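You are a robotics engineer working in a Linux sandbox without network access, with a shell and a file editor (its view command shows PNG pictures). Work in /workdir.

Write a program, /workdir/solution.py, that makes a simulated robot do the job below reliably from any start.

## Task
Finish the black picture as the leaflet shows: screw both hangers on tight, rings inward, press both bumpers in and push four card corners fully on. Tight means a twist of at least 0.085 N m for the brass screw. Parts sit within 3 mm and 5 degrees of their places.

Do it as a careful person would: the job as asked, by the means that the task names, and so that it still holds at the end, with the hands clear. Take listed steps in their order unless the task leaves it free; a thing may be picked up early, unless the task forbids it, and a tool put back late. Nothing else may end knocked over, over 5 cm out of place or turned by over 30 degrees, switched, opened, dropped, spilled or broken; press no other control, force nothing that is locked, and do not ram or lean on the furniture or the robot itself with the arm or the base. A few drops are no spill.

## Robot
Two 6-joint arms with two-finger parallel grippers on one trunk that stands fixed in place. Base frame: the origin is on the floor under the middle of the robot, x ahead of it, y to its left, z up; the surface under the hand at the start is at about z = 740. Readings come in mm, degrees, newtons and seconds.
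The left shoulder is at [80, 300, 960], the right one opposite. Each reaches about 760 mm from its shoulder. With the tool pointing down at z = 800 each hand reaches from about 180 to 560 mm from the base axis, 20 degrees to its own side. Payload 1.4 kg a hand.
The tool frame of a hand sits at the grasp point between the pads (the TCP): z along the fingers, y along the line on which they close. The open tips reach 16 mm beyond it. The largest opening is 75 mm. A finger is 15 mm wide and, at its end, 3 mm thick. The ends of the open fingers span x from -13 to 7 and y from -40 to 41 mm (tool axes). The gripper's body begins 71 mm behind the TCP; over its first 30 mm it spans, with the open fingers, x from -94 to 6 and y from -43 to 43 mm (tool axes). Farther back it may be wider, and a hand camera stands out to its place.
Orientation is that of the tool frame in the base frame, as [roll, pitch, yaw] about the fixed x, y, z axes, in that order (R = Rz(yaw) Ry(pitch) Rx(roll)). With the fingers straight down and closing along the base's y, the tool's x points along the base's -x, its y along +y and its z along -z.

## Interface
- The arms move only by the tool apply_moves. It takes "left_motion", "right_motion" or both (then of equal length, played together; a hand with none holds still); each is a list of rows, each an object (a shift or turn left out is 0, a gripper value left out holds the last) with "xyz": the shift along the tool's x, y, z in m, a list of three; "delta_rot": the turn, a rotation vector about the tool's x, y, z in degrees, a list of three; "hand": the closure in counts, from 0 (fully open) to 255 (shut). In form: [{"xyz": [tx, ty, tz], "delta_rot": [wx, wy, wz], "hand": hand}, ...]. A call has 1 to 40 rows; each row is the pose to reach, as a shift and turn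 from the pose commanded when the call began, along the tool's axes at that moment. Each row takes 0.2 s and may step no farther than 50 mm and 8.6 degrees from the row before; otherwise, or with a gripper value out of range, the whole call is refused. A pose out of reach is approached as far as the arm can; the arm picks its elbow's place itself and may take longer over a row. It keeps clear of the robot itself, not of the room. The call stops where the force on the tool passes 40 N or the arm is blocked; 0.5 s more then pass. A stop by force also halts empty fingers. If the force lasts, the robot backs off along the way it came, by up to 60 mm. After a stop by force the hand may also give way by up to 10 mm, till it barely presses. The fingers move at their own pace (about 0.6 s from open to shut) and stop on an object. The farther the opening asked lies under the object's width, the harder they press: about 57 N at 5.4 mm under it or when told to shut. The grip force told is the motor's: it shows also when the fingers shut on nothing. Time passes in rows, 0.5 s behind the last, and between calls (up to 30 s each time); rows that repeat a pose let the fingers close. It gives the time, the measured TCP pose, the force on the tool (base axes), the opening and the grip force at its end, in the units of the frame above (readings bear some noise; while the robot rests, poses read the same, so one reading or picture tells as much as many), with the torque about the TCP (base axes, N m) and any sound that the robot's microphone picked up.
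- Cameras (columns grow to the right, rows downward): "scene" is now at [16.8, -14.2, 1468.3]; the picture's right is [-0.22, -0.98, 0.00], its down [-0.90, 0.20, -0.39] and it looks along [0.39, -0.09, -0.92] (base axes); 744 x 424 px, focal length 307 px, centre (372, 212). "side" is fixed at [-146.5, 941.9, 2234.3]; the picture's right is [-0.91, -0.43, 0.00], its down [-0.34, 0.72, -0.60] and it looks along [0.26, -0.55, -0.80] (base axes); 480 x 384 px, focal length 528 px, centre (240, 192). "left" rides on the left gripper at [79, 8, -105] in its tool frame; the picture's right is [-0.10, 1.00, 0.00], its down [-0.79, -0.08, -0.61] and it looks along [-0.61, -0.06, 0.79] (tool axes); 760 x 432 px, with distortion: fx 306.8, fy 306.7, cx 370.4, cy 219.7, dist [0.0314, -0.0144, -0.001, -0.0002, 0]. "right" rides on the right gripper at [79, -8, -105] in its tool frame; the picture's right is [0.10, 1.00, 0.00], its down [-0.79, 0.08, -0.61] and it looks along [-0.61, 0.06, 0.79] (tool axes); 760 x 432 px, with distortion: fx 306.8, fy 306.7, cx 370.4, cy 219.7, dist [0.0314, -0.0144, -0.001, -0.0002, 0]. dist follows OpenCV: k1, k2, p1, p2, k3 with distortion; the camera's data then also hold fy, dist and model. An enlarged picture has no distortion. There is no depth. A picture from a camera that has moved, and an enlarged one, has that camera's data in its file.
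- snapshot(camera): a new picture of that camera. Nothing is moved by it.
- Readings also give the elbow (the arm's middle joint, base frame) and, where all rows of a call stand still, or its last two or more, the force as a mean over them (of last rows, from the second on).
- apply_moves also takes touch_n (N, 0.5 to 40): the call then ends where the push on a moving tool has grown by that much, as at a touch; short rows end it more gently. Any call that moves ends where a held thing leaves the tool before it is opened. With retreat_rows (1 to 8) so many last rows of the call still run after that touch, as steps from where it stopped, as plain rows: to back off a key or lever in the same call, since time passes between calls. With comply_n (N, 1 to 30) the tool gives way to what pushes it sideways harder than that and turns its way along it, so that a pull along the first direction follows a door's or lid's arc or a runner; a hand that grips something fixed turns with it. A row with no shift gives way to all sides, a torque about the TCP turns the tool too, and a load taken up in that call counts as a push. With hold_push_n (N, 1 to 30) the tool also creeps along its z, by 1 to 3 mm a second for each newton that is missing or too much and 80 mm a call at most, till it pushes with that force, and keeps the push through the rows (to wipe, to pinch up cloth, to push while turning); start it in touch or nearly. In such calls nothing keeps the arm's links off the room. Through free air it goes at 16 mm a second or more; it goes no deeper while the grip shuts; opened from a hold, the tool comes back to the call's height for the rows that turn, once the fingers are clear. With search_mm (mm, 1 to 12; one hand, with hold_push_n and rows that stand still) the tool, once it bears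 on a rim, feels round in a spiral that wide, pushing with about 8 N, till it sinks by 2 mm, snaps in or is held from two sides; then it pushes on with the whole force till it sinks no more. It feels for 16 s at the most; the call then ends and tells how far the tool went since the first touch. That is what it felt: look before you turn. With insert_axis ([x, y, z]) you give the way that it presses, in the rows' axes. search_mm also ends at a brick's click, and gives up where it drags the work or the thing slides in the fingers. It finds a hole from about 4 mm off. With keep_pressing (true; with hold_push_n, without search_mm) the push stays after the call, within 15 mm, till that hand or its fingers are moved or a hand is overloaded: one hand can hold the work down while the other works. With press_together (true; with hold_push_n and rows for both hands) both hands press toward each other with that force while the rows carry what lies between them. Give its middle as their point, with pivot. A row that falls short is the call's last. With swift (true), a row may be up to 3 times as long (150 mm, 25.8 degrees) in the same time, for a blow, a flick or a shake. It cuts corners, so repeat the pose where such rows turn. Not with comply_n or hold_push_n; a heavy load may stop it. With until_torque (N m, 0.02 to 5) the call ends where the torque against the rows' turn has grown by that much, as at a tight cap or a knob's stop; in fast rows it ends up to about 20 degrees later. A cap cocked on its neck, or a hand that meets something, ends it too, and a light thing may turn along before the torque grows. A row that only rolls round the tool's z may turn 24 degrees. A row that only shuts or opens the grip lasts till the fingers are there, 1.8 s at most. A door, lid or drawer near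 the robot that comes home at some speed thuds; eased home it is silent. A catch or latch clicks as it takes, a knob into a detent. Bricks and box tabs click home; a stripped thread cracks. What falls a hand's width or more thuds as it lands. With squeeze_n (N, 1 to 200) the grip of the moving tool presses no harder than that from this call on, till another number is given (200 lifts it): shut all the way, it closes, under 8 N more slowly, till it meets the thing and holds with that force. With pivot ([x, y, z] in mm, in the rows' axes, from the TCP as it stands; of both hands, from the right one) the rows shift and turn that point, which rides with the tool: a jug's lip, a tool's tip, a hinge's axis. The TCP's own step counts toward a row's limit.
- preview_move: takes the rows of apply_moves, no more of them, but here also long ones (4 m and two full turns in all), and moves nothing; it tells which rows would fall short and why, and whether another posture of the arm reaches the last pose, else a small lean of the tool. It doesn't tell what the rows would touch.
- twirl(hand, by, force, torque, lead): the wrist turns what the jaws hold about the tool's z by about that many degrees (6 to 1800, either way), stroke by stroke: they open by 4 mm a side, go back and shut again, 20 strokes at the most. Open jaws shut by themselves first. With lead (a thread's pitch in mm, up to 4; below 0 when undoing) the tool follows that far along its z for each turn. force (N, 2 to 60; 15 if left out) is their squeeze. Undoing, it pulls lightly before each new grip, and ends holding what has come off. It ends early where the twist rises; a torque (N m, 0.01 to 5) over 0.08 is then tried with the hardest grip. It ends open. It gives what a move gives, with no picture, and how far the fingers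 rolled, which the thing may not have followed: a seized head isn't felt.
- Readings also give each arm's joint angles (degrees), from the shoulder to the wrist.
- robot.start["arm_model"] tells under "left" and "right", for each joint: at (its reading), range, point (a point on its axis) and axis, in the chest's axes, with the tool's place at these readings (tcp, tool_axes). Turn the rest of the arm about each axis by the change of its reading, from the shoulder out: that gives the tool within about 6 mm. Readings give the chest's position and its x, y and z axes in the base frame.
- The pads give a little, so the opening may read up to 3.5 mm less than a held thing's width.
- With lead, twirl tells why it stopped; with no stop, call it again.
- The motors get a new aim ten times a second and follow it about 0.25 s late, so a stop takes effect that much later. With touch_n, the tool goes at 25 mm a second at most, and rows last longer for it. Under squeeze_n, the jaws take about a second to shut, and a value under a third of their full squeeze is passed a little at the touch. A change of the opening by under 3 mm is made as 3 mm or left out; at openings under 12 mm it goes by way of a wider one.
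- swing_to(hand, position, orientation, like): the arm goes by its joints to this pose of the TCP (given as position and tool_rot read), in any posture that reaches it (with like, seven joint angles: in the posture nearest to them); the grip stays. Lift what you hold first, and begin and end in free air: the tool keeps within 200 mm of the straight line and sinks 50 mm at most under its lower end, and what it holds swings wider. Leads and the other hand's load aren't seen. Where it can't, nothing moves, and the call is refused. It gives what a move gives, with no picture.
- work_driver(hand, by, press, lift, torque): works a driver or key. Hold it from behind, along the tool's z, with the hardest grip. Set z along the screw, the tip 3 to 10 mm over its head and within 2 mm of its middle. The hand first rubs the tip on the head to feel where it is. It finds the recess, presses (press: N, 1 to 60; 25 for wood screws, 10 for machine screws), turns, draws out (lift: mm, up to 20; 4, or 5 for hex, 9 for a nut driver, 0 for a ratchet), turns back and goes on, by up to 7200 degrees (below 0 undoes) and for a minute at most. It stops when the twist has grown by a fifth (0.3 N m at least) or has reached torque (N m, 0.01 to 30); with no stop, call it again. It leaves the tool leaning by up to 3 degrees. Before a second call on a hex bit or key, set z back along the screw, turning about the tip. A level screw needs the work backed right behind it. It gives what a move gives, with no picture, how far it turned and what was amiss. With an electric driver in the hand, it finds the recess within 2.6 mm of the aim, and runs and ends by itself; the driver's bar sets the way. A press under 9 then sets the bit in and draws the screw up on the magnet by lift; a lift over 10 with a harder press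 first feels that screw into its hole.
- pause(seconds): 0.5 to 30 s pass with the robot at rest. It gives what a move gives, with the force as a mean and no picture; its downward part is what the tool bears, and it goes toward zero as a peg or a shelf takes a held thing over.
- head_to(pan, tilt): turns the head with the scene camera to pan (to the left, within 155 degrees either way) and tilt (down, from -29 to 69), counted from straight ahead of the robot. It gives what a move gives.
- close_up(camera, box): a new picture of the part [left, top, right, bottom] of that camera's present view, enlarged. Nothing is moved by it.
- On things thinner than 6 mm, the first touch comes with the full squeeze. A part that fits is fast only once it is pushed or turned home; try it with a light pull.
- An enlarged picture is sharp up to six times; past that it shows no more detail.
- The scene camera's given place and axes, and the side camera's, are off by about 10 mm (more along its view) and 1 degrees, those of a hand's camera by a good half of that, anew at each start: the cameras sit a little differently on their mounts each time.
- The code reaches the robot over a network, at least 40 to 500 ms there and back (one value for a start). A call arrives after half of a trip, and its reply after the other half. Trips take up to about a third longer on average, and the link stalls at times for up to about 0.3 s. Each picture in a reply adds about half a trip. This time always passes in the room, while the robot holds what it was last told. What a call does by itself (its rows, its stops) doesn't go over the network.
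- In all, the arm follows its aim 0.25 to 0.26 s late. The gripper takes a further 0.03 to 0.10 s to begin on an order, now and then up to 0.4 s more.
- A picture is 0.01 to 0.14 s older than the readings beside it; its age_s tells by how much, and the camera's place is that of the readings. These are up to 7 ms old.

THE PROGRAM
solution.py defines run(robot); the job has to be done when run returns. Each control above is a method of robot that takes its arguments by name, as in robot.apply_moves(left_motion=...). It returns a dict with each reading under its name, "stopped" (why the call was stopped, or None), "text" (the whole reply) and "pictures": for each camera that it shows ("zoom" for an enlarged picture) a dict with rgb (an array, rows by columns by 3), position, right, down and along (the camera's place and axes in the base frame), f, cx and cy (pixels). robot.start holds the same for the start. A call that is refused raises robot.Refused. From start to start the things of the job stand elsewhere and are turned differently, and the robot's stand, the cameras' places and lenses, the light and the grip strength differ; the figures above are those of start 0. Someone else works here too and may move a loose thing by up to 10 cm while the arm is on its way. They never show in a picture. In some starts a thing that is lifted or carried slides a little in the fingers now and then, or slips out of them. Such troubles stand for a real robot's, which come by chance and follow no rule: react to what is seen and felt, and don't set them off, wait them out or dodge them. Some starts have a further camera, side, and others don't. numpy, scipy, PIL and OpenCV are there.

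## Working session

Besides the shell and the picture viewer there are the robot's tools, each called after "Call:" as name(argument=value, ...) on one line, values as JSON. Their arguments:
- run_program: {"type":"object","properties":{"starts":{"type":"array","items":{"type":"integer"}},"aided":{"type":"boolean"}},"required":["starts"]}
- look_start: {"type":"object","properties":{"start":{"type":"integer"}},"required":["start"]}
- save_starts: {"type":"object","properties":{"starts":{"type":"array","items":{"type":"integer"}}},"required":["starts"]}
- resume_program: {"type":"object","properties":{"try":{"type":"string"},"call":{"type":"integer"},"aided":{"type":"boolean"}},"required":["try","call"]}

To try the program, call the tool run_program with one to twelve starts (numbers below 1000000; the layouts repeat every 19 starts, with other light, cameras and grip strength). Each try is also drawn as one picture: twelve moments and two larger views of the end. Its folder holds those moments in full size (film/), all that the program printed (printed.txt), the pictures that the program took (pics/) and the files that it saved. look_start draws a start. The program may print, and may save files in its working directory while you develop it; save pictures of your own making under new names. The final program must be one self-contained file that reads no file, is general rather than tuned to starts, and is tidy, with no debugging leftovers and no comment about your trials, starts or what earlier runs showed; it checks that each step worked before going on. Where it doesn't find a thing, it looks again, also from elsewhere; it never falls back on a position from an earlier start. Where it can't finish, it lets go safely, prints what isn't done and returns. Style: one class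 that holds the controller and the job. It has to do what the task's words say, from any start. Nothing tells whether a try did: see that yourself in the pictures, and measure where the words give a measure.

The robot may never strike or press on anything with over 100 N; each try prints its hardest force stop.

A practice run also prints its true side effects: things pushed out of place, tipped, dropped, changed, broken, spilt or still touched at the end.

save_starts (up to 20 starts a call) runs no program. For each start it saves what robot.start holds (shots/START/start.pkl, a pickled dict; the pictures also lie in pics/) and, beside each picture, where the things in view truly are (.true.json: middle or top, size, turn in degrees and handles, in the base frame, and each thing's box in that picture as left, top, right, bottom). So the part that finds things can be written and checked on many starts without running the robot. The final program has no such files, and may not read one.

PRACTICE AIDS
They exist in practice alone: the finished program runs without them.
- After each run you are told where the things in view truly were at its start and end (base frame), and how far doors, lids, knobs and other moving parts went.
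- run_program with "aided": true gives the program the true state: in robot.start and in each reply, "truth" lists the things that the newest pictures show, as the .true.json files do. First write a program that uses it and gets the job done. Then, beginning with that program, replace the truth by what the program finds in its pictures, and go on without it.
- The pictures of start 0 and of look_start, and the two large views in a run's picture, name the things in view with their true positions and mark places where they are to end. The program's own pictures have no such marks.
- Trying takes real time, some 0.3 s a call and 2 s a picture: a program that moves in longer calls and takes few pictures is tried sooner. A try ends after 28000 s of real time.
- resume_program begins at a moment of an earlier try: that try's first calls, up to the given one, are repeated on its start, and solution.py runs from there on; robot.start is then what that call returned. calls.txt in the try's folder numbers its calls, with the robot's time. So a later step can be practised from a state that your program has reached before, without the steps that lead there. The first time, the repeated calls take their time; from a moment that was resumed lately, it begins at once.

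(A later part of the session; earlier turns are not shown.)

View /tmp/m.png

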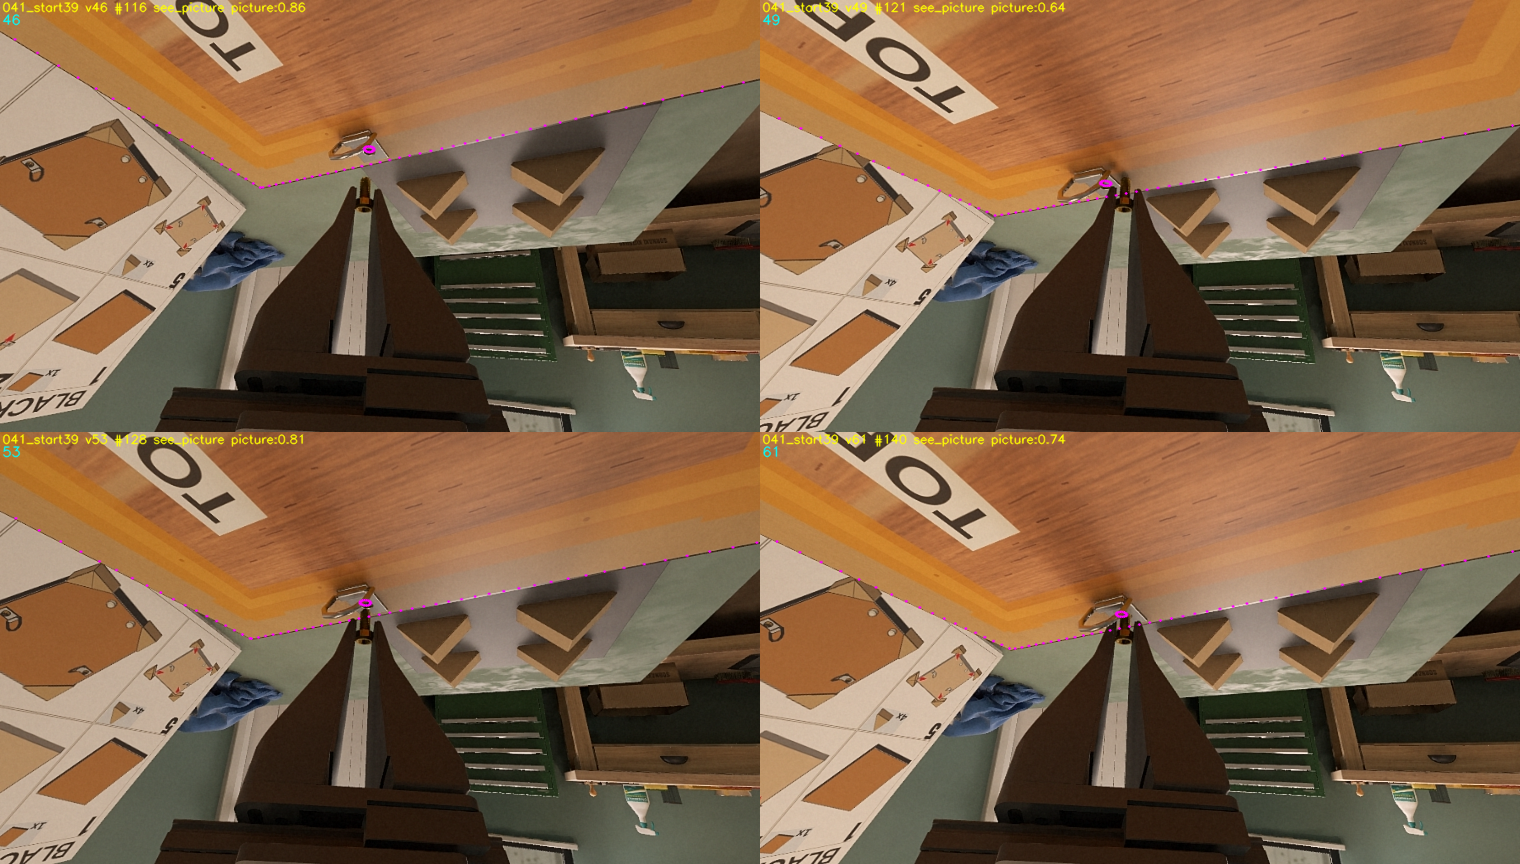

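```bash
cd /workdir; ./lg 041_start40 33 335 all | grep -E "STEP|tried|gauge|: |move|OFFSET|square|>>" | cut -c1-135; echo;  ./lg 041_start41 307 345 all | cut -c1-120
```

```text
33:STEP mount_hanger left screw # 73 155.0
34:move left hanger right 21.6 -10.0 1.1 relay # 73 155.0
41:move left hanger right 2 -20.0 0.36 # 91 188.4
gauge [2.5 0.9 0.2]
OFFSET left hanger [-0.2 1.2 0 0.2 0 0] TRUE [-0.8 0.8 -0.3] yaw -91.0 tilt 0
66:move left screw right 9 -35.0 1.0 # 131 247.5
OFFSET left hanger [-0.7 0.8 0 0.4 -0.1 -1.3] TRUE [-0.8 0.8 -0.3] yaw -91.0 tilt 0
gauge [1.1 -1.2 1.1]
tried [2 0.5 1.8] aim [-0.3 0.3] trim [0 0] TRUE [2.2 -1.2 2] yaw -86.0 tilt 0
OFFSET left hanger [0.4 1.3 0 0.5 -0.1 -1.8] TRUE [1.2 1.8 -0.3] yaw -92.0 tilt 0
tried [0.5 0.6 1.9] aim [0.1 0.5] trim [-1.3 -0.1] TRUE [1.2 -1.2 2] yaw -86.0 tilt 2
OFFSET left hanger [0.5 1.2 0 0.5 0 -1.5] TRUE [1.2 1.8 -0.3] yaw -92.0 tilt 0
tried [1.4 0.8 1.8] aim [0.2 0.5] trim [-1.5 -0.2] TRUE [1.2 -1.2 2] yaw -86.0 tilt 2
OFFSET left hanger [0.4 1.5 0 0.5 0 -1.1] TRUE [1.2 1.8 -0.3] yaw -92.0 tilt 0
tried [0.5 1.1 1.9] aim [0.2 0.6] trim [-2.1 -0.3] TRUE [0.2 -0.2 2] yaw -87.0 tilt 3
OFFSET left hanger [1.7 2.5 0.1 0.4 0 -0.9] TRUE [2.2 2.8 -0.3] yaw -92.0 tilt 0
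tried [0 3.2 1.9] aim [1.1 1.6] trim [-2.3 -0.6] TRUE [-0.8 1.8 2] yaw -87.0 tilt 3
OFFSET left hanger [1.8 2.8 0 0.3 0 -0.8] TRUE [2.2 2.8 -0.3] yaw -91.0 tilt 0
tried [1.3 0.9 2] aim [1.2 1.9] trim [-1.7 -1.5] TRUE [1.2 -0.2 2] yaw -88.0 tilt 3
OFFSET left hanger [2.5 3.2 0 0.3 0 -0.5] TRUE [3.2 3.8 -0.3] yaw -91.0 tilt 0
left screw: the hanger has moved
153:STEP mount_hanger left screw # 225 398.5
154:move left hanger left 21.6 -45.0 0.61 # 225 398.5
gauge [-0.3 -1.6 0.8]
OFFSET left hanger [0.4 3.2 0 0 0 1.1] TRUE [0.2 2.8 -0.3] yaw -89.0 tilt 0
179:move left hanger left 21.6 -40.0 0.77 # 271 467.1
gauge [0 -1.2 0.6]
OFFSET left hanger [-0.5 1.7 0 0.3 0 0.8] TRUE [-0.8 0.8 -0.3] yaw -90.0 tilt 0
204:move left hanger left 21.6 -40.0 0.77 # 307 517.1
gauge [-0.3 -1.1 0.2]
OFFSET left hanger [0.2 2 0 0.3 0 0.8] TRUE [0.2 1.8 -0.3] yaw -90.0 tilt 0
229:move left hanger left 21.6 -40.0 0.77 # 357 586.0
gauge [-0.1 -0.5 0.3]
OFFSET left hanger [-0.8 1.1 0 0.2 0 0.7] TRUE [-0.8 0.8 -0.3] yaw -90.0 tilt 0
254:move left screw right 9 35.0 1.08 relay # 394 637.1
261:move left screw right 9 -35.0 0.86 # 410 671.8
263:move left screw right 9 -35.0 0.85 # 412 677.1
OFFSET left hanger [-0.7 0.3 0 0.5 0 -0.1] TRUE [-0.8 0.8 -0.3] yaw -90.0 tilt 0
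gauge [3 0.1 0.6]
tried [4.5 2.5 2.5] aim [-0.3 0.1] trim [0 0] TRUE [4.2 1.8 2] yaw 10.0 tilt 0
OFFSET left hanger [-0.6 0.1 0 0.5 0 -1.5] TRUE [0.2 0.8 -0.3] yaw -92.0 tilt 0
tried [-1.2 -0.7 0.3] aim [-0.3 0.1] trim [-2.6 -1.3] TRUE [-0.8 -0.2 0] yaw 9.0 tilt 0
OFFSET left hanger [-0.3 -0.3 0 0.6 0 -1] TRUE [-0.8 0.8 -0.3] yaw -91.0 tilt 0
OFFSET left screw [-0.5 0 0 1 -0.4 0] TRUE [-0.8 -0.2 0] yaw 9.0 tilt 0
305:STEP mount_hanger right screw # 463 753.7
306:move right hanger right 21.6 -30.0 0.71 # 463 753.7
gauge [1.1 0.3 0.8]
OFFSET right hanger [0.6 -0.4 0 0.1 0 0] TRUE [-0.8 0.2 -0.3] yaw 90.0 tilt 0
right screw: no screw is found that a hand can take to its place

307:STEP fit_bumper left bumper # 428 667.7
308:move left bumper right 15 -15.0 0.98 # 428 667.7
first left bumper [-0.1 -1.6 0.5 0.2 0.3 1.1] 0.85 v 177
see left bumper [0.2 -0.3 -0.3 -0.6 0.2 4.6] 0.72 1.0 v 178
see left bumper [0.6 0.1 -0.2 -0.2 -0.1 0.1] 0.69 1.0 v 179
pinch 0.78 4 w 13.4 [-0.3 0 -0.6 -0.1 -0.1 0.1]
held [0.1 -0.1 0.3 -0.6 0.8 0] 0.49 0.49 0.73 13.4 v 180
held [0 -0.1 0.2 0.7 0.9 -0.1] 0.55 0.55 0.73 13.4 v 181
picture [0.2 -0.2 0.1 0.1 0 -0.3] 0.64 0.56 v 182
swoop [3 -0.7 2.4] # 444
picture [-0.8 1 0.4 0 0 -0.1] 0.7 0.48 v 183
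swoop [0.7 0 3.6] # 446
picture [-0.8 1.3 0.5 0 -0.1 -0.1] 0.71 0.51 v 184
swoop [0.7 0 0.4] # 448
held [-0.1 -0.1 0.1 0.4 0.4 -0.1] 0.65 0.65 0.73 13.8 v 185
picture [-1.1 1.4 0.2 -0.1 0 0.1] 0.72 0.46 v 186
picture [-1.1 1.4 0.2 0 0 0] 0.72 0.46 v 187
swoop [1 -0.4 4.4] # 452
picture [-0.8 1.2 0.5 0 -0.1 -0.1] 0.73 0.52 v 188
swoop [0.4 -0.7 3.7] # 454
picture [-0.8 0.9 0.4 0 0 -0.2] 0.73 0.51 v 189
swoop [0.1 0 0.5] # 456
held [0 0 0.1 0 0 0] 0.62 0.62 0.73 13.8 v 190
picture [-1.2 1.3 0.3 0 0 0.1] 0.74 0.46 v 191
picture [-1.2 1.3 0.3 0 0 0] 0.73 0.47 v 192
swoop [0.1 -0.8 3.3] # 460
picture [-0.9 1.1 0.3 0 0 -0.1] 0.72 0.5 v 193
swoop [0.2 -1 1.8] # 462
picture [-1.2 1.5 0.4 0 0 0] 0.72 0.49 v 194
swoop [0.9 1 0.3] # 464
held [0 0 0 -0.3 0.1 0] 0.62 0.62 0.73 13.8 v 195
picture [-1.1 1.5 0.1 -0.1 0 0] 0.74 0.49 v 196
picture [-1.1 1.5 0.1 0 0 0] 0.75 0.49 v 197
swoop [0.6 -0.4 3.1] # 468
picture [-1.2 0.9 0.4 0 0 -0.2] 0.71 0.51 v 198
swoop [1.1 -0.1 3.2] # 470
picture [-1 0.7 0.4 0 -0.1 -0.2] 0.71 0.53 v 199
swoop [0.3 0.7 0.5] # 472
held [0 0 0 -0.3 0.2 0] 0.62 0.62 0.75 13.8 v 200
```

```bash
cd /workdir && wc -l src/* && cat mk.sh final.sh sub.py lg && ls runs | tail -20
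```

```text
   184 src/a_geom.py
   166 src/b_shapes.py
   298 src/c_vision.py
   294 src/d_motion.py
   103 src/e_look.py
   114 src/f_survey.py
    98 src/g_plan.py
   221 src/h_handle.py
   138 src/i_find.py
   178 src/j_driver.py
   260 src/k_job.py
   123 src/l_whole.py
     4 src/z_run.py
  2181 total
#!/bin/bash
cd /workdir; cat src/[a-y]_*.py dev/hook.py "$@" > solution.py; python3 -m py_compile solution.py; date
#!/bin/bash
cd /workdir; cat src/*.py | grep -v '# DEV$' > solution.py; python3 -m py_compile solution.py; python3 -m pyflakes solution.py 2>/dev/null; wc -l solution.py; date
def sub(f,a,b,n=1):
    import glob
    f=glob.glob(f'/workdir/src/{f}_*.py')[0] if len(f)==1 else f
    s=open(f).read();a in s or print("!!! NOT FOUND",f,a[:70]);open(f,'w').write(s.replace(a,b,n))
def put(f,name,text):
    """replace method/function by name"""
    import glob,re
    f=glob.glob(f'/workdir/src/{f}_*.py')[0];L=open(f).read().split('\n')
    i=[k for k,l in enumerate(L) if re.match(r'\s*def '+name+r'\(',l)][0];ind=len(L[i])-len(L[i].lstrip())
    j=i+1
    while j<len(L) and (not L[j].strip() or len(L[j])-len(L[j].lstrip())>ind): j+=1
    while not L[j-1].strip(): j-=1
    if L[i-1].strip().startswith('@'): i-=1
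    L[i:j+(not text)]=text.strip('\n').split('\n') if text else []
    open(f,'w').write('\n'.join(L))
#!/usr/bin/env python3
# lg run from to [all]
import sys,re
L=open(f'/workdir/runs/{sys.argv[1]}/out.txt').read().split('\n');a=int(sys.argv[2]) if len(sys.argv)>2 else 1;b=int(sys.argv[3]) if len(sys.argv)>3 else len(L)
for n,l in list(enumerate(L,1))[a-1:b]:
    w=l.split()
    if not w or w[0] in ('==','TROUBLE') or 'stops so far' in l: continue
    if 'all' not in sys.argv:
        if w[0] in('spot','board') or w[0] in ('File','FINAL') or w[0][0] in '~^': continue
        if w[0] in ('see','held','review','track','picture','hole','first','driver','pinch') and ']' in l:
            g=[abs(float(x)) for x in l[l.index('[')+1:l.index(']')].split()];r=l[l.index(']')+1:].split()
            if max(g[:3])<(8 if w[0]=='first' else 3.5) and max(g[3:])<6 and (not r or float(r[0])>.48) and 'SLID' not in l: continue
    l=re.sub(r'\[([^\]]*)\]',lambda m:'['+' '.join(f'{float(x):.1f}'.replace('.0','').replace('-0 ','0 ') if abs(float(x))>=.05 else '0' for x in m[1].replace(',',' ').split())+']' if re.fullmatch(r'[-\d\s.,e+]*',m[1]) else m[0],l)
    print((f'{n}:' if w[0] in('STEP','move') else '')+re.sub(r'(\d\.\d\d)\d+',r'\1',' '.join(l.split()))[:190])
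035_start0
035_start14
035_start17
035_start8
036_start8
037_start8
038_start0
038_start17
038_start2
038_start8
039_start17
039_start8
040_start17
040_start6
040_start7
040_start8
041_start39
041_start40
041_start41
041_start8
```

```bash
cd /workdir && cat src/a_geom.py src/b_shapes.py src/d_motion.py
```

```text
"""Fits hangers, screws, bumpers and card corners to the black picture.

Lengths are in mm and angles in degrees. A pose is a 4 x 4 matrix; most
helpers also take stacks of them.
"""
import itertools
import operator
from types import SimpleNamespace as Record

import cv2
import numpy as np
from scipy.optimize import least_squares
from scipy.sparse.csgraph import dijkstra
from scipy.spatial import ConvexHull
from scipy.spatial.transform import Rotation


# ---------------------------------------------------------------- poses

def turn(axis, degrees):
    """The turn about 'x', 'y' or 'z'."""
    angle = np.radians(degrees)
    i, j = {'x': (1, 2), 'y': (2, 0), 'z': (0, 1)}[axis]
    pose = np.zeros(np.shape(angle) + (4, 4)) + np.eye(4)
    pose[..., i, i] = pose[..., j, j] = np.cos(angle)
    pose[..., j, i] = np.sin(angle)
    pose[..., i, j] = -pose[..., j, i]
    return pose


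def shift(x=0.0, y=0.0, z=0.0):
    pose = np.zeros(np.broadcast(x, y, z).shape + (4, 4)) + np.eye(4)
    pose[..., 0, 3], pose[..., 1, 3], pose[..., 2, 3] = x, y, z
    return pose


def pose_of(position, axes):
    pose = shift(*position)
    pose[:3, :3] = Rotation.from_matrix(axes).as_matrix()
    return pose


def twist(step):
    """The pose of a shift and a rotation vector, six numbers in all."""
    pose = shift(*step[:3])
    pose[:3, :3] = cv2.Rodrigues(np.radians(np.array(step[3:], float)))[0]
    return pose


def gap(pose, origin):
    """The shift and rotation vector that lead from origin to pose, in outer axes."""
    rotation = Rotation.from_matrix(pose[..., :3, :3] @ origin[..., :3, :3].swapaxes(-1, -2))
    return np.concatenate([pose[..., :3, 3] - origin[..., :3, 3], rotation.as_rotvec(degrees=True)], -1)


def stepped(pose, step):
    """The reverse of gap."""
    return shift(*pose[:3, 3]) @ twist(step) @ shift(*-pose[:3, 3]) @ pose


def carry(pose, points):
    """Points, given in the pose's axes, in outer axes."""
    points = np.asarray(points, float)
    if points.ndim == 1:
        return pose[..., :3, :3] @ points + pose[..., :3, 3]
    return points @ pose[..., :3, :3].swapaxes(-1, -2) + pose[..., None, :3, 3]


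def norm(vectors):
    return np.linalg.norm(vectors, axis=-1)


def unit(vectors):
    return vectors / np.maximum(norm(vectors), 1e-9)[..., None]


def wrap(degrees):
    return (degrees + 180) % 360 - 180


def heading(pose):
    return np.degrees(np.arctan2(pose[..., 1, 0], pose[..., 0, 0]))


inverse = np.linalg.inv


# ---------------------------------------------------------------- the robot

DOWN = turn('y', 180)
SHOULDER = (60.0, 300.0, 960.0)
SHOULDER_OUT, UPPER_ARM, FOREARM, WRIST = 20.0, 264.0, 252.25, 74.05
FOREARM_BEND = 13.772
WRIST_TO_TCP = np.array([43.97, 0.0, 166.28])
JOINT_LOW = np.array([-148.0, -88, 20, -88, -88, -118])
JOINT_HIGH = np.array([148.0, 118, 175, 88, 88, 118])
STICTION = np.array([0.14, 0.4, 0.4, 0.25, 0.18, 0.17])
STIFFNESS = np.array([1.4, 1.4, 1.4, 0.175, 0.175, 0.175])  # N m a degree
FULL_OPENING = 75.0
SHELF = (shift(20, 0, -850), np.array([195.0, 440, 22]))

# How an arm differs from its readings: six joint offsets, the sag of joints
# 2 to 5, the play of joint 1, the pose of its foot and that of its camera.
OFFSETS, SAG, PLAY, FOOT, MOUNT = slice(0, 6), slice(6, 10), 10, slice(11, 17), slice(17, 23)
FAULT_MEAN = np.r_[np.zeros(6), 0.04, 0.07, 0.65, 0.45, -0.09, np.zeros(12)]
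FAULT_SPREAD = np.r_[1.5, 1.5, 1.5, 4, 3, 4, 0.04, 0.08, 0.2, 0.25, 0.03,
                     20, 16, 4, 0.8, 0.8, 0.3, 5, 5, 6, 0.5, 0.5, 0.5]


def arm_frames(side, joints):
    """The tool's pose, the shoulder, the elbow and the pose of the wrist's first link."""
    swing, lift, bend, pitch, lean, roll = np.moveaxis(joints, -1, 0)
    upper = shift(SHOULDER[0], side * SHOULDER[1], SHOULDER[2]) @ turn('z', swing) @ shift(SHOULDER_OUT)
    elbow = upper @ turn('y', lift) @ shift(z=UPPER_ARM)
    wrist = elbow @ turn('y', bend - FOREARM_BEND) @ shift(z=FOREARM) @ turn('y', pitch + FOREARM_BEND - 180)
    tool = wrist @ shift(z=-WRIST) @ turn('x', lean) @ turn('z', roll) @ DOWN @ shift(*WRIST_TO_TCP)
    return tool, upper[..., :3, 3], elbow[..., :3, 3], wrist


def arm_joints(side, tool):
    """The joint angles for a tool pose; out of reach, they break the limits."""
    hub = carry(tool, -WRIST_TO_TCP) - np.multiply(SHOULDER, (1, side, 1))
    swing = np.degrees(np.arctan2(hub[..., 1], hub[..., 0]))
    local = turn('z', -swing) @ tool @ DOWN
    total = np.arctan2(local[..., 0, 2], local[..., 2, 2])
    lean = -np.arcsin(np.clip(local[..., 1, 2], -1, 1))
    roll = np.arctan2(local[..., 1, 0], local[..., 1, 1])
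    out = np.hypot(hub[..., 0], hub[..., 1]) - SHOULDER_OUT + WRIST * np.sin(total)
    up = hub[..., 2] + WRIST * np.cos(total)
    bend = np.arccos(np.clip((out**2 + up**2 - UPPER_ARM**2 - FOREARM**2) / (2 * UPPER_ARM * FOREARM), -1, 1))
    lift = np.arctan2(out, up) - np.arctan2(FOREARM * np.sin(bend), UPPER_ARM + FOREARM * np.cos(bend))
    lift, bend, total, lean, roll = np.degrees([lift, bend + np.radians(FOREARM_BEND), total, lean, roll])
    return np.stack([swing, lift, bend, wrap(total + 180 - lift - bend), lean, roll], -1)


def gravity_torques(side, joints):
    """What the arm's own weight loads on joints 2 to 5, in N m."""
    tool, shoulder, elbow, wrist = arm_frames(side, joints)
    knuckle, hub = wrist[..., :3, 3], carry(tool, -WRIST_TO_TCP)
    weights = [(14.4, (shoulder + elbow) / 2), (9.6, (elbow + knuckle) / 2), (4.6, knuckle),
               (3.9, carry(wrist, [40, 0, -WRIST])), (7.4, carry(tool, [-35, 0, -90]))]
    torques = []
    for first, pivot, column in ((0, shoulder, 1), (1, elbow, 1), (2, knuckle, 1), (3, hub, 0)):
        moment = sum(weight * (point - pivot) for weight, point in weights[first:]) / 1000
        torques.append(moment[..., 0] * wrist[..., 1, column] - moment[..., 1] * wrist[..., 0, column])
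    return np.stack(torques, -1)


def force_torques(side, joints, point, force):
    """The joint torques, in N m, of a force (base axes) at a point of the tool."""
    points = carry(arm_frames(side, joints[..., None, :] + np.vstack([np.zeros(6), 0.1 * np.eye(6)]))[0], point)
    return (points[..., 1:, :] - points[..., :1, :]) @ force / np.radians(0.1) / 1000


def joint_errors(side, faults, joints, slack=0.0, torques=np.zeros(6)):
    """By how much the joints truly lie beyond their readings while they exert these torques on the world."""
    errors = np.zeros(np.shape(joints)) + faults[OFFSETS]
    errors[..., 0] += faults[PLAY] * slack
    errors[..., 1:5] += faults[SAG] * (gravity_torques(side, joints) - torques[..., 1:5])
    return errors


def foot_pose(side, faults):
    foot = shift(*np.multiply(SHOULDER, (1, side, 1)))
    return foot @ twist(faults[FOOT]) @ inverse(foot)


def beads(start, end, count, radius):
    """A row of spheres (x, y, z, radius)."""
    return np.c_[np.linspace(start, end, count), np.full(count, float(radius))]


def hand_spheres(side, opening):
    """Spheres in tool axes that cover the fingers, the gripper and its camera."""
    finger = np.vstack([beads((4.5, 1.5, 13.5), (-5.5, 1.5, 13.5), 3, 2.2), beads((3.5, 2, 7), (-10, 2, 7), 3, 3.2),
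                        beads((2.5, 2.5, -1), (-16, 2.5, -1), 3, 4.5), beads((1, 3.5, -12), (-24, 3.5, -12), 3, 6.5),
                        beads((-2, 6, -28), (-36, 6, -28), 3, 10), beads((-5, 10, -52), (-55, 10, -52), 3, 16)])
    finger[:, 1] += opening / 2
    body = [beads((x, -32, -86), (x, 32, -86), 3, 21) for x in (-8, -44, -80)]
    camera = (83, 8 * side, -110)
    return np.vstack([finger, finger * (1, -1, 1, 1), *body, beads((-44, 0, -115), (-44, 0, -175), 3, 38),
                      beads((10, 0, -130), camera, 3, 13), beads(camera, camera, 1, 26)])


# ---------------------------------------------------------------- the things

def brick(x, y, z):
    return np.array(list(itertools.product(x, y, z)), float)


def circle(radius, x=0.0, y=0.0, z=0.0, count=24):
    angles = np.arange(count) * 2 * np.pi / count
    return np.c_[x + radius * np.cos(angles), y + radius * np.sin(angles), np.full(count, float(z))]


def lathe(*profile):
    return np.vstack([circle(radius, z=z) for radius, z in profile])


def wire(points, radius):
    """One round rod for each stretch between the points."""
    rods = []
        across = np.linalg.svd((b - a)[None])[2][1:]
        rim = circle(radius, count=10)[:, :2] @ across
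        rods.append(np.vstack([a + rim, b + rim]))
    return rods


def shape(name, pieces, pitch, loops=(), **more):
    """A thing made of convex pieces, with flat loops drawn on it.

    The pitch is the spacing of the points at which its outline is tested.
    """
    points = np.vstack(list(pieces) + [loop for loop, _ in loops])
    middle = (points.min(0) + points.max(0)) / 2
    few = points[np.unique((points @ brick(*[(-1, 0.01, 1.02)] * 3).T).argmax(0))]
    return Record(name=name, pieces=pieces, loops=loops, pitch=pitch, points=points, few=few,
                  middle=middle, radius=norm(points - middle).max(), **more)


def pinches(place, width, pad, pitches, squeeze, flips=(0, 180), play=6, worth=1.0):
    """Ways to pinch a thing across the y axis of a place on it, with the pad's point there.

    The grips are the thing's poses in tool axes. Holds of less worth are for tight spots.
    """
    return [Record(grip=inverse(place @ DOWN @ turn('y', pitch) @ turn('z', flip) @ shift(*np.negative(pad))),
                   width=width, opening=width + 2 * play, squeeze=squeeze, pitch=pitch, worth=worth)
            for pitch in pitches for flip in flips]


def resting(model, *turns):
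    """The poses in which the thing, so turned, stands on the origin."""
    turns = np.array(turns)
    x, y, _ = carry(turns, model.middle).T
    return shift(-x, -y, -carry(turns, model.points)[..., 2].min(1)) @ turns


TABLE_Z, BOARD_Z, PICTURE_Z = 740.0, 751.0, 824.0
PICTURE_HALF, PICTURE_THICKNESS = np.array([125.0, 100.0]), 22.0
SCREW_HOLES = ((35.75, 85.25), (35.75, -85.25))
BUMPER_HOLES = ((-109.4, 30.1), (-109.4, -30.1))
SCREW_TRAVEL, CRADLE_TRAVEL = 9.45, 43.0
QUADRANTS = ((1, 1), (-1, 1), (-1, -1), (1, -1))
UPRIGHT, ROUND = np.eye(4), turn('z', np.arange(0.0, 360, 10))
ALL_ROUND, SLANTS = np.arange(-180.0, 180, 5), np.arange(-50.0, 51, 10)

# The picture's origin is in the middle of its back, with x toward its top.
PICTURE = shape('picture', [], 5, [(np.c_[np.multiply((124.2, 98.7), QUADRANTS), np.zeros(4)], 1)]
                + [(circle(2.6, *hole, count=16), -1) for hole in SCREW_HOLES + BUMPER_HOLES])
# How yellow its back is: the rim, the tape, the panel and the label, as (near, far, half width, shade).
PICTURE_PATTERN = ((-125, 125, 100, 1.0), (-105, 105, 79, 2.0), (-81, 81, 56, 0.9), (50, 72, 25, 0.0))

# Of each part: the turns that leave it alike, how far it wobbles in the fingers,
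# the range of its tints, the score that marks a find, its holds, the ways in which it may rest, those in which it
# waits for a new hold, and the tilts from which it drops into these.
RING_PLANE = shift(13.6, 0, 3) @ turn('y', -56)
RING = carry(RING_PLANE, np.vstack([(0, -7, 0), (0, -9.5, 0), np.roll(circle(9.5, 10.8, count=12), 3, 0)[:7],
                                    (0, 9.5, 0), (0, 7, 0)]))
RING_HOLDS = pinches(RING_PLANE @ shift(8.5) @ turn('y', 56), 21.6, (0.5, 0, 10), ALL_ROUND, 25)
HANGER = shape('hanger', [brick((-8.4, 15.4), (-7.2, 7.2), (0, 1.55)), brick((11.5, 15.5), (-7.2, 7.2), (1.55, 4.4))]
               + wire(RING, 1.1), 1.2, [(circle(3.17, z=1.55, count=16), 0), (circle(3.17, count=16)[::-1], 0)],
               alike=UPRIGHT[None], wobble=(0.8, 0.9, 0.8, 2.5, 2.5, 4), tints=((-1, -1), (0.26, 0.42)), sure=0.6, tilts=[UPRIGHT],
               holds=RING_HOLDS + pinches(shift(-1, 0, 0.7), 14.4, (0, 0, 12), ALL_ROUND, 25))
ASKEW = (25, -25, 155, -155)
HANGER.holds += pinches(RING_PLANE @ shift(8) @ turn('y', 56), 21.6, (0, 0, 11), SLANTS, 12, ASKEW, 3.5, 0.3)
HANGER.holds += pinches(shift(-3, 0, 0.7), 14.4, (0, 0, 11), SLANTS - 60, 12, ASKEW, 5, 0.3)
for place in (RING_PLANE @ shift(17.5) @ turn('y', 90), shift(-4, 0, 0.8) @ turn('y', -90)):
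    HANGER.holds += pinches(place @ turn('z', 90), 2, (0, 0, 11), SLANTS, 25, worth=0.33)
    for lean in (0, 20, -20):
        HANGER.holds += pinches(place @ shift(z=1.5) @ turn('y', lean) @ turn('z', 90), 2, (0, 0, 12.5), SLANTS[1::2], 25,
                                (0, 180) + ASKEW, 4.5, 0.25 - abs(lean) / 300)
HANGER.holds += [hold for aside in (-3, 0, 3.5) for hold in pinches(
    RING_PLANE @ shift(9) @ turn('y', 56), 21.6, (aside, 0, 12.5), SLANTS, 25, play=3, worth=0.7)]
HANGER.rests = resting(HANGER, UPRIGHT, turn('y', 60), turn('y', 210), turn('x', 80), turn('x', -80))
HANGER.waits = HANGER.rests[:2]

SCREW = shape('screw', [lathe((1.8, 0), (2.5, 0.9), (2.5, 12)), lathe((4.5, 12), (4.5, 14.8), (3.6, 16))], 0.7,
              [(circle(2.85, z=16, count=16), 0)], alike=ROUND, wobble=(0.6, 0.5, 0.6, 4, 4, 1),
              tints=((0, 0.6), (2, 4)), sure=0.6, tilts=[UPRIGHT],
              holds=pinches(shift(z=13.4), 9, (0, 0, 11.5), ALL_ROUND, 25, (0,)))
SCREW.holds += pinches(shift(z=14.5), 9, (0, 0, 13.3), SLANTS, 25, (0,), 3, 0.6)
SCREW.rests = resting(SCREW, UPRIGHT, turn('y', 80), turn('y', 180), turn('y', 13))
SCREW.waits = SCREW.rests[:2]
SCREW_HEAD = shape('screw head', SCREW.pieces[1:], 0.7, SCREW.loops)

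BUMPER = shape('bumper', [lathe((1, 0), (2.4, 2.4), (2.4, 6)), lathe((7.5, 6), (7.5, 13), (5.3, 15.6))], 1,
               [(circle(5.3, z=15.6, count=16), 0)], alike=ROUND, wobble=(0.6, 0.5, 0.6, 2, 2, 1),
               tints=((-0.2, -0.3), (0.2, 0.32)), sure=0.65, tilts=turn('y', np.array([0.0, 14, -14])),
               holds=pinches(shift(z=10), 15, (0, 0, 12), ALL_ROUND, 25, (0,)))
BUMPER.holds += pinches(shift(z=11.8), 15, (0, 0, 12.5), SLANTS, 25, (0,), 3.5, 0.7)
BUMPER.holds += pinches(shift(z=8.5), 15, (0, 0, 12), SLANTS + 180, 25, (0,), worth=0.9)
BUMPER.rests = resting(BUMPER, UPRIGHT, turn('y', 90), turn('y', 180), turn('y', 43))
BUMPER.waits = BUMPER.rests[:2]

# A corner stands on its mouth with its tip along z. It is held by its faces or, very gently, by a wall's ends.
CORNER_FACE = np.array([(x, 13.55, z) for x, z in ((-34.2, 0), (-36.8, 3.6), (0, 40.3), (36.8, 3.6), (34.2, 0))])
CORNER_FACES = [CORNER_FACE, CORNER_FACE * (-1, -1, 1)]
CORNER_TIP, CORNER_DEPTH = np.array([0, 0, 40.3]), 37.8
CORNER = shape('corner', [np.vstack(CORNER_FACES)], 2, [(face, 0) for face in CORNER_FACES],
               alike=turn('z', np.array([0.0, 180])), wobble=(1.2, 0.6, 1.2, 0.4, 1.5, 1), tints=((0.08, 0.15), (0.45, 0.58)), sure=0.7,
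               tilts=[UPRIGHT] + [turn('y', way) @ turn('x', -28) @ turn('y', -way) for way in (0, 110, -110)],
               holds=pinches(shift(z=31), 27, (0, 0, 11), np.arange(-50.0, 51, 10), 18, (0,))
               + pinches(shift(25, 0, 7), 27, (0, 0, 11), np.arange(80.0, 151, 10), 10)
               + [hold for wall in (45, -45) for pitch in np.arange(-40.0, 71, 5) for hold in pinches(
< truncated lines 306-391 >
...          arm.force = np.array(reply[arm.name + '_contact_force'])

    def other(self, arm):
        return self.arms[arm is self.arms[0]]

    def tool(self, arm, joints=None, faults=None, slack=0.0):
        """Where the tool truly is at these joint readings, by default the present ones."""
        faults = arm.faults if faults is None else faults
        joints, slack, pressing = (arm.joints, arm.slack[0], arm.pressing) if joints is None else (joints, slack, 0.0)
        true = joints + joint_errors(arm.side, faults, joints, slack, self.burden(arm, joints) + pressing)
        return foot_pose(arm.side, faults) @ arm_frames(arm.side, true)[0]

    def camera(self, arm):
        """The true pose of the hand's camera in tool axes."""
        return arm.mount @ twist(arm.faults[MOUNT])

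    def joints_for(self, arm, tool):
        """The joint readings at which the tool truly has this pose."""
        true = arm_joints(arm.side, inverse(foot_pose(arm.side, arm.faults)) @ tool)
        rough = true - joint_errors(arm.side, arm.faults, true)
        return true - joint_errors(arm.side, arm.faults, rough, 0.0, self.burden(arm, rough))

    # ------------------------------------------------------------ free space

    def set_box(self, name, pose, low, high):
        low, high = np.array(low, float), np.array(high, float)
        self.boxes[name] = (inverse(pose @ shift(*(low + high) / 2)), (high - low) / 2)

    @staticmethod
    def box_distance(box, points):
        beyond = np.abs(points @ box[0][:3, :3].T + box[0][:3, 3]) - box[1]
        outside = np.maximum(beyond, 0)
        deepest = np.maximum(np.maximum(beyond[..., 0], beyond[..., 1]), beyond[..., 2])
        return np.sqrt(np.einsum('...i,...i', outside, outside)) + np.minimum(deepest, 0)

    @staticmethod
    def limit_margin(joints):
        return np.minimum(joints - JOINT_LOW, JOINT_HIGH - joints).min(-1)

    def spheres(self, arm, joints, opening=None):
        """Centres and radii of spheres over the hand, the wrist and, as the last seven, the forearm."""
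        tool, _, elbow, wrist = arm_frames(arm.side, joints + joint_errors(arm.side, arm.faults, joints))
        hand = hand_spheres(arm.side, arm.opening if opening is None else opening)
        motors = np.array([(0, 0, 0, 48), (45, 0, -35, 38), (55, 0, -WRIST, 42)])
        forearm = np.linspace(elbow, wrist[..., :3, 3], 7, endpoint=False, axis=-2)
        centres = np.concatenate([carry(tool, hand[:, :3]), carry(wrist, motors[:, :3]), forearm], -2)
        return centres, np.r_[hand[:, 3], motors[:, 3], 55, 50, np.full(5, 42)]

    def obstacles(self, ignore=()):
        """The boxes round everything known, but for the named things."""
        boxes = [box for name, box in self.boxes.items() if name not in ignore]
        for part in self.parts:
            if part.name not in ignore and part.pose is not None and not any(arm.held is part for arm in self.arms):
                for points in filter(len, (part.model.pieces[0], np.vstack([np.zeros((0, 3))] + part.model.pieces[1:]))):
                    axes = part.pose @ RING_PLANE if part.model is HANGER and len(points) > 8 else part.pose
                    local = carry(inverse(axes) @ part.pose, points)
                    boxes.append((inverse(axes @ shift(*(local.min(0) + local.max(0)) / 2)), np.ptp(local, axis=0) / 2))
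        return boxes

    def clearance(self, arm, joints, opening=None, ignore=(), loaded=False, fine=False):
        """For each row of joints, how far the arm keeps from everything known; below 0 it doesn't fit.

        For fine work, the fingertips' distances count several times.
        """
        joints = np.atleast_2d(joints)
        result = np.full(len(joints), -99.0)
        valid = np.flatnonzero(self.limit_margin(joints) > 0)
        if len(valid) == 0:
            return result
        joints = joints[valid]
        centres, radii = self.spheres(arm, joints, opening)
        room = (self.box_distance(SHELF, centres) - radii).min(1)
        _, shoulder, elbow, _ = arm_frames(arm.side, joints)
        bulk = np.flatnonzero(radii[:-7] > 9)
        for point in [shoulder - (0, 0, 55), *np.linspace(shoulder, elbow, 5)]:
            room = np.minimum(room, (norm(centres[:, bulk] - point[:, None]) - radii[bulk] - 48).min(1))
        bulk = np.flatnonzero(radii > 9)
        for point, radius in zip(*self.spheres(self.other(arm), self.other(arm).joints)):
            if radius > 25:
                room = np.minimum(room, (norm(centres[:, bulk] - point) - radii[bulk] - radius - 45).min(1))
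        centres = carry(foot_pose(arm.side, arm.faults), centres)
        if loaded and arm.held:
            load = arm.held.model.few
            centres = np.concatenate([centres, carry(self.tool(arm, joints) @ arm.grip, load)], 1)
            radii = np.r_[radii, np.ones(len(load))]
        gain = np.clip(20 / radii, 1, 8) if fine else 1
        for box in self.obstacles(ignore):
            near = np.flatnonzero(self.box_distance(box, centres[:, [0, 46, 52, 58, -1]]).min(1) < 170)
            if len(near):
                room[near] = np.minimum(room[near], ((self.box_distance(box, centres[near]) - radii) * gain).min(1))
        result[valid] = room
        return result

    def in_sight(self, eyes, point, ignore=(), margin=3):
        """Which of the eyes see the point past everything known."""
        line = np.linspace(point + 12 * unit(eyes - point), eyes, 40, axis=-2)
        boxes = [SHELF] + [box for name, box in self.boxes.items() if name not in ignore]
        return np.min([self.box_distance(box, line).min(-1) for box in boxes], 0) > margin

    def plan_path(self, arm, goal):
        """Joint waypoints from here to the goal that keep well clear of everything known."""
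        ends = np.clip([arm.joints, goal], JOINT_LOW + 0.1, JOINT_HIGH - 0.1)
        end_tools = self.tool(arm, ends)
        end_room = self.clearance(arm, ends, loaded=True)
        random = np.random.default_rng(0)
        for margin, count in ((18, 60), (12, 200), (5, 400)):
            margin += 0 if arm.calibrated else 25
            lifted = self.joints_for(arm, shift(z=np.array([25.0, 60, 120]))[:, None] @ end_tools).reshape(-1, 6)
            drawn = self.joints_for(arm, end_tools @ shift(z=np.array([-40.0, -100]))[:, None]).reshape(-1, 6)
            between = ends[0] + (ends[1] - ends[0]) * random.random((count, 6))
            between += random.normal((0, -12, 0, 0, 0, 0), (15, 25, 30, 30, 20, 20), (count, 6)) * random.random((count, 1))
            nodes = np.vstack([lifted, drawn, between])
            free = (self.limit_margin(nodes) > 2) & (self.clearance(arm, nodes, loaded=True) > margin)
            nodes = np.vstack([ends, nodes[free]])
            cost = norm((nodes[:, None] - nodes) * (1.3, 1.2, 1, 1, 1, 1)) + 5
            cost[np.diag_indices(len(nodes))] = 0
            passed = set()
            for _ in range(400):
                before = dijkstra(cost, indices=0, return_predecessors=True)[1]
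                route = [1]
                while route[0] > 0:
                    route.insert(0, before[route[0]])
                if route[0] < 0:
                    break
                legs = [leg for leg in zip(route, route[1:]) if leg not in passed]
                if not legs:
                    return nodes[route]
                a, b = legs[-1]
                leg = np.linspace(nodes[a], nodes[b], int(cost[a, b] / 2.5) + 2)
                away = norm(self.tool(arm, leg)[:, None, :3, 3] - end_tools[:, :3, 3])
                wanted = np.minimum(margin, (end_room - 1.5 + 0.12 * away).min(1))
                if (self.clearance(arm, leg, loaded=True) >= wanted).all():
                    passed.add((a, b))
                else:
                    cost[a, b] = cost[b, a] = 0
        return None

    # ------------------------------------------------------------ moving

    def send(self, arm, aims, opening=None, **options):
        """Plays joint aims as rows. Tells whether they all ran."""
        aims = np.clip(aims, JOINT_LOW + 0.3, JOINT_HIGH - 0.3)
        for first in range(0, len(aims), 40):
            batch = aims[first:first + 40]
            poses = inverse(arm_frames(arm.side, arm.aim)[0]) @ arm_frames(arm.side, batch)[0]
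            rows = [{'xyz': (step[:3] / 1000).tolist(), 'delta_rot': step[3:].tolist()}
                    for step in gap(poses, np.eye(4)).round(4)]
            if opening is not None:
                rows[0]['hand'] = round(255 * (1 - opening / FULL_OPENING))
            self.take_in(self.robot.apply_moves(**{arm.name + '_motion': rows}, **options))
            if self.reply['stopped'] or 'out of reach' in self.reply['text']:
                arm.aim, arm.slack, arm.pressing = arm.joints, np.zeros(6), np.zeros(6)
                return False
            arm.aim = batch[-1]
        return True

    def rows_along(self, arm, waypoints, stride):
        """Joint rows along the waypoints that start and end gently, stride mm apart at the most."""
        fine = np.vstack([np.linspace(a, b, 30) for a, b in zip(waypoints, waypoints[1:])])
        poses = arm_frames(arm.side, fine)[0]
        steps = gap(poses[1:], poses[:-1])
        spent = np.r_[0, np.cumsum(np.maximum(norm(steps[:, :3]) / stride, norm(steps[:, 3:]) / min(7, stride / 2)))]
        ease = min(0.4, spent[-1] / 4)
        marks = np.linspace(ease, spent[-1] - ease, int(np.ceil(spent[-1] - 2 * ease)) + 1)
        marks = np.r_[marks, spent[-1]] if spent[-1] > 1 else spent[-1:]
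        return np.array([np.interp(marks, spent, column) for column in fine.T]).T

    @staticmethod
    def burden(arm, joints):
        """The joint torques that bear the load in the hand."""
        if not arm.weight:
            return np.zeros(6)
        return force_torques(arm.side, joints, carry(arm.grip, arm.held.model.middle), (0, 0, arm.weight))

    def droop(self, arm, joints):
        """By how much the joints must aim beyond their place to bear the load in the hand."""
        return self.burden(arm, joints) / STIFFNESS

    def push(self, arm, tool, point, force, stride=10.0, hold=0):
        """Aims the joints so that the tool, were it at this pose, would press with the force at its point."""
        joints = self.joints_for(arm, tool)
        arm.pressing = force_torques(arm.side, joints, point, np.array(force, float))
        aim = joints + self.droop(arm, joints) + arm.pressing * (1 / STIFFNESS + np.r_[0, arm.faults[SAG], 0])
        return self.send(arm, np.vstack([self.rows_along(arm, [arm.aim, aim], stride)] + [aim] * hold))

    def follow(self, arm, rows, opening=None, learn=1.0):
        """Takes the joints through the rows, aiming ahead of each joint by its friction.

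        Learn is the share of the lag at the end that later aims make up for: none where the way may end in a touch.
        """
        slacks, slack, before = [], arm.slack, arm.joints
        for row in rows:
            slack, before = np.where(np.abs(row - before) > 0.015, np.sign(row - before), slack), row
            slacks.append(slack)
        aims = rows + np.array(slacks) * arm.stiction + self.droop(arm, rows)
        lead_in = self.rows_along(arm, [arm.aim, aims[0]], 40)[:-1]
        reversed_by, arm.pressing = slack - arm.slack, np.zeros(6)
        if not self.send(arm, np.vstack([lead_in, aims, aims[-1], aims[-1]]), opening):
            return False
        arm.slack = slack
        lag = rows[-1] - arm.joints
        if np.abs(lag).max() < 3:
            arm.stiction = np.clip(arm.stiction + 0.03 * learn * np.clip(lag, -0.4, 0.4) * reversed_by, 0.08, 0.8)
            arm.aim = arm.aim + learn * (arm.joints + slack * arm.stiction + self.droop(arm, arm.joints) - arm.aim)
        return True

    def travel(self, arm, goal, opening=None):
        """Goes to the joint goal by a free way."""
        path = self.plan_path(arm, goal)
        return path is not None and self.follow(arm, self.rows_along(arm, path, 36 if arm.held else 42), opening)

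    def glide(self, arm, *tools, stride=12.0, opening=None, learn=1.0):
        """Goes in straight lines through the tool poses."""
        tools = [self.tool(arm), *tools]
        poses = [stepped(a, gap(b, a) * share) for a, b in zip(tools, tools[1:]) for share in (0.25, 0.5, 0.75, 1)]
        path = np.vstack([arm.joints, self.joints_for(arm, np.array(poses))])
        return self.follow(arm, self.rows_along(arm, path, stride), opening, learn)

    def swoop(self, arm, tool, point, height, learn):
        """Comes down to that height over the tool pose, turning a little about the point so that no joint sticks."""
        end = shift(z=height) @ tool
        out = unit(arm_frames(arm.side, arm.joints)[3][:3, 3] * (1, 1, 0) - (80, 300 * arm.side, 0))
        twists = [np.r_[0, 0, 12, 2 * out + pitch * np.cross((0, 0, 1), out) + (0, 0, 2)] for pitch in (1, -1)]
        starts = np.array([stepped(tool @ shift(*point), step) for step in twists]) @ shift(*-point)
        turns = np.abs(self.joints_for(arm, starts) - self.joints_for(arm, tool))[:, 1:4].min(1)
        return self.glide(arm, starts[turns.argmax()], end, stride=2.2, learn=learn)

    def settle(self, arm, tool, point, tolerance, weights=(1, 1, 0.4)):
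        """Nudges the tool until its point (tool axes) is where it would be at the given pose. Gives the error left."""
        goal, weights = tool @ shift(*point), np.r_[weights, 0.25, 0.25, 0.25]
        for attempt in range(20):
            error = gap(goal, self.tool(arm) @ shift(*point)) * weights
            if max(norm(error[:3]), 1.5 * norm(error[3:])) < tolerance * (1 + attempt / 16) or attempt == 19:
                return norm(error[:3])
            poses = self.tool(arm, arm.joints + np.vstack([np.zeros(6), 0.1 * np.eye(6)])) @ shift(*point)
            slopes = (gap(poses[1:], poses[0]) * weights * 10).T
            aim = arm.aim + 0.8 * np.linalg.solve(slopes.T @ slopes + 0.08 * np.eye(6), slopes.T @ error)
            if np.abs(aim - arm.joints - self.droop(arm, arm.joints)).max() > 2.5:
                return norm(error[:3])
            self.send(arm, np.array([aim, aim]))

    def nudge(self, arm, step, stride=2.5):
        """Shifts the aim by a small step from where it is."""
        change = self.joints_for(arm, shift(*step) @ self.tool(arm)) - self.joints_for(arm, self.tool(arm))
        return self.send(arm, self.rows_along(arm, [arm.aim, arm.aim + change], stride))

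    def set_jaws(self, arm, opening, squeeze=200.0):
        self.send(arm, np.array([arm.aim] * 2), min(opening, FULL_OPENING), squeeze_n=squeeze)

    def park(self, arm):
        """Folds the arm away, out of the scene camera's view and the other arm's way."""
        rest = np.array([52.0 * arm.side, -22, 112, 84, 0, -20 * arm.side])
        return np.abs(arm.joints - rest).max() < 4 or self.travel(arm, rest) or self.travel(arm, rest)
```

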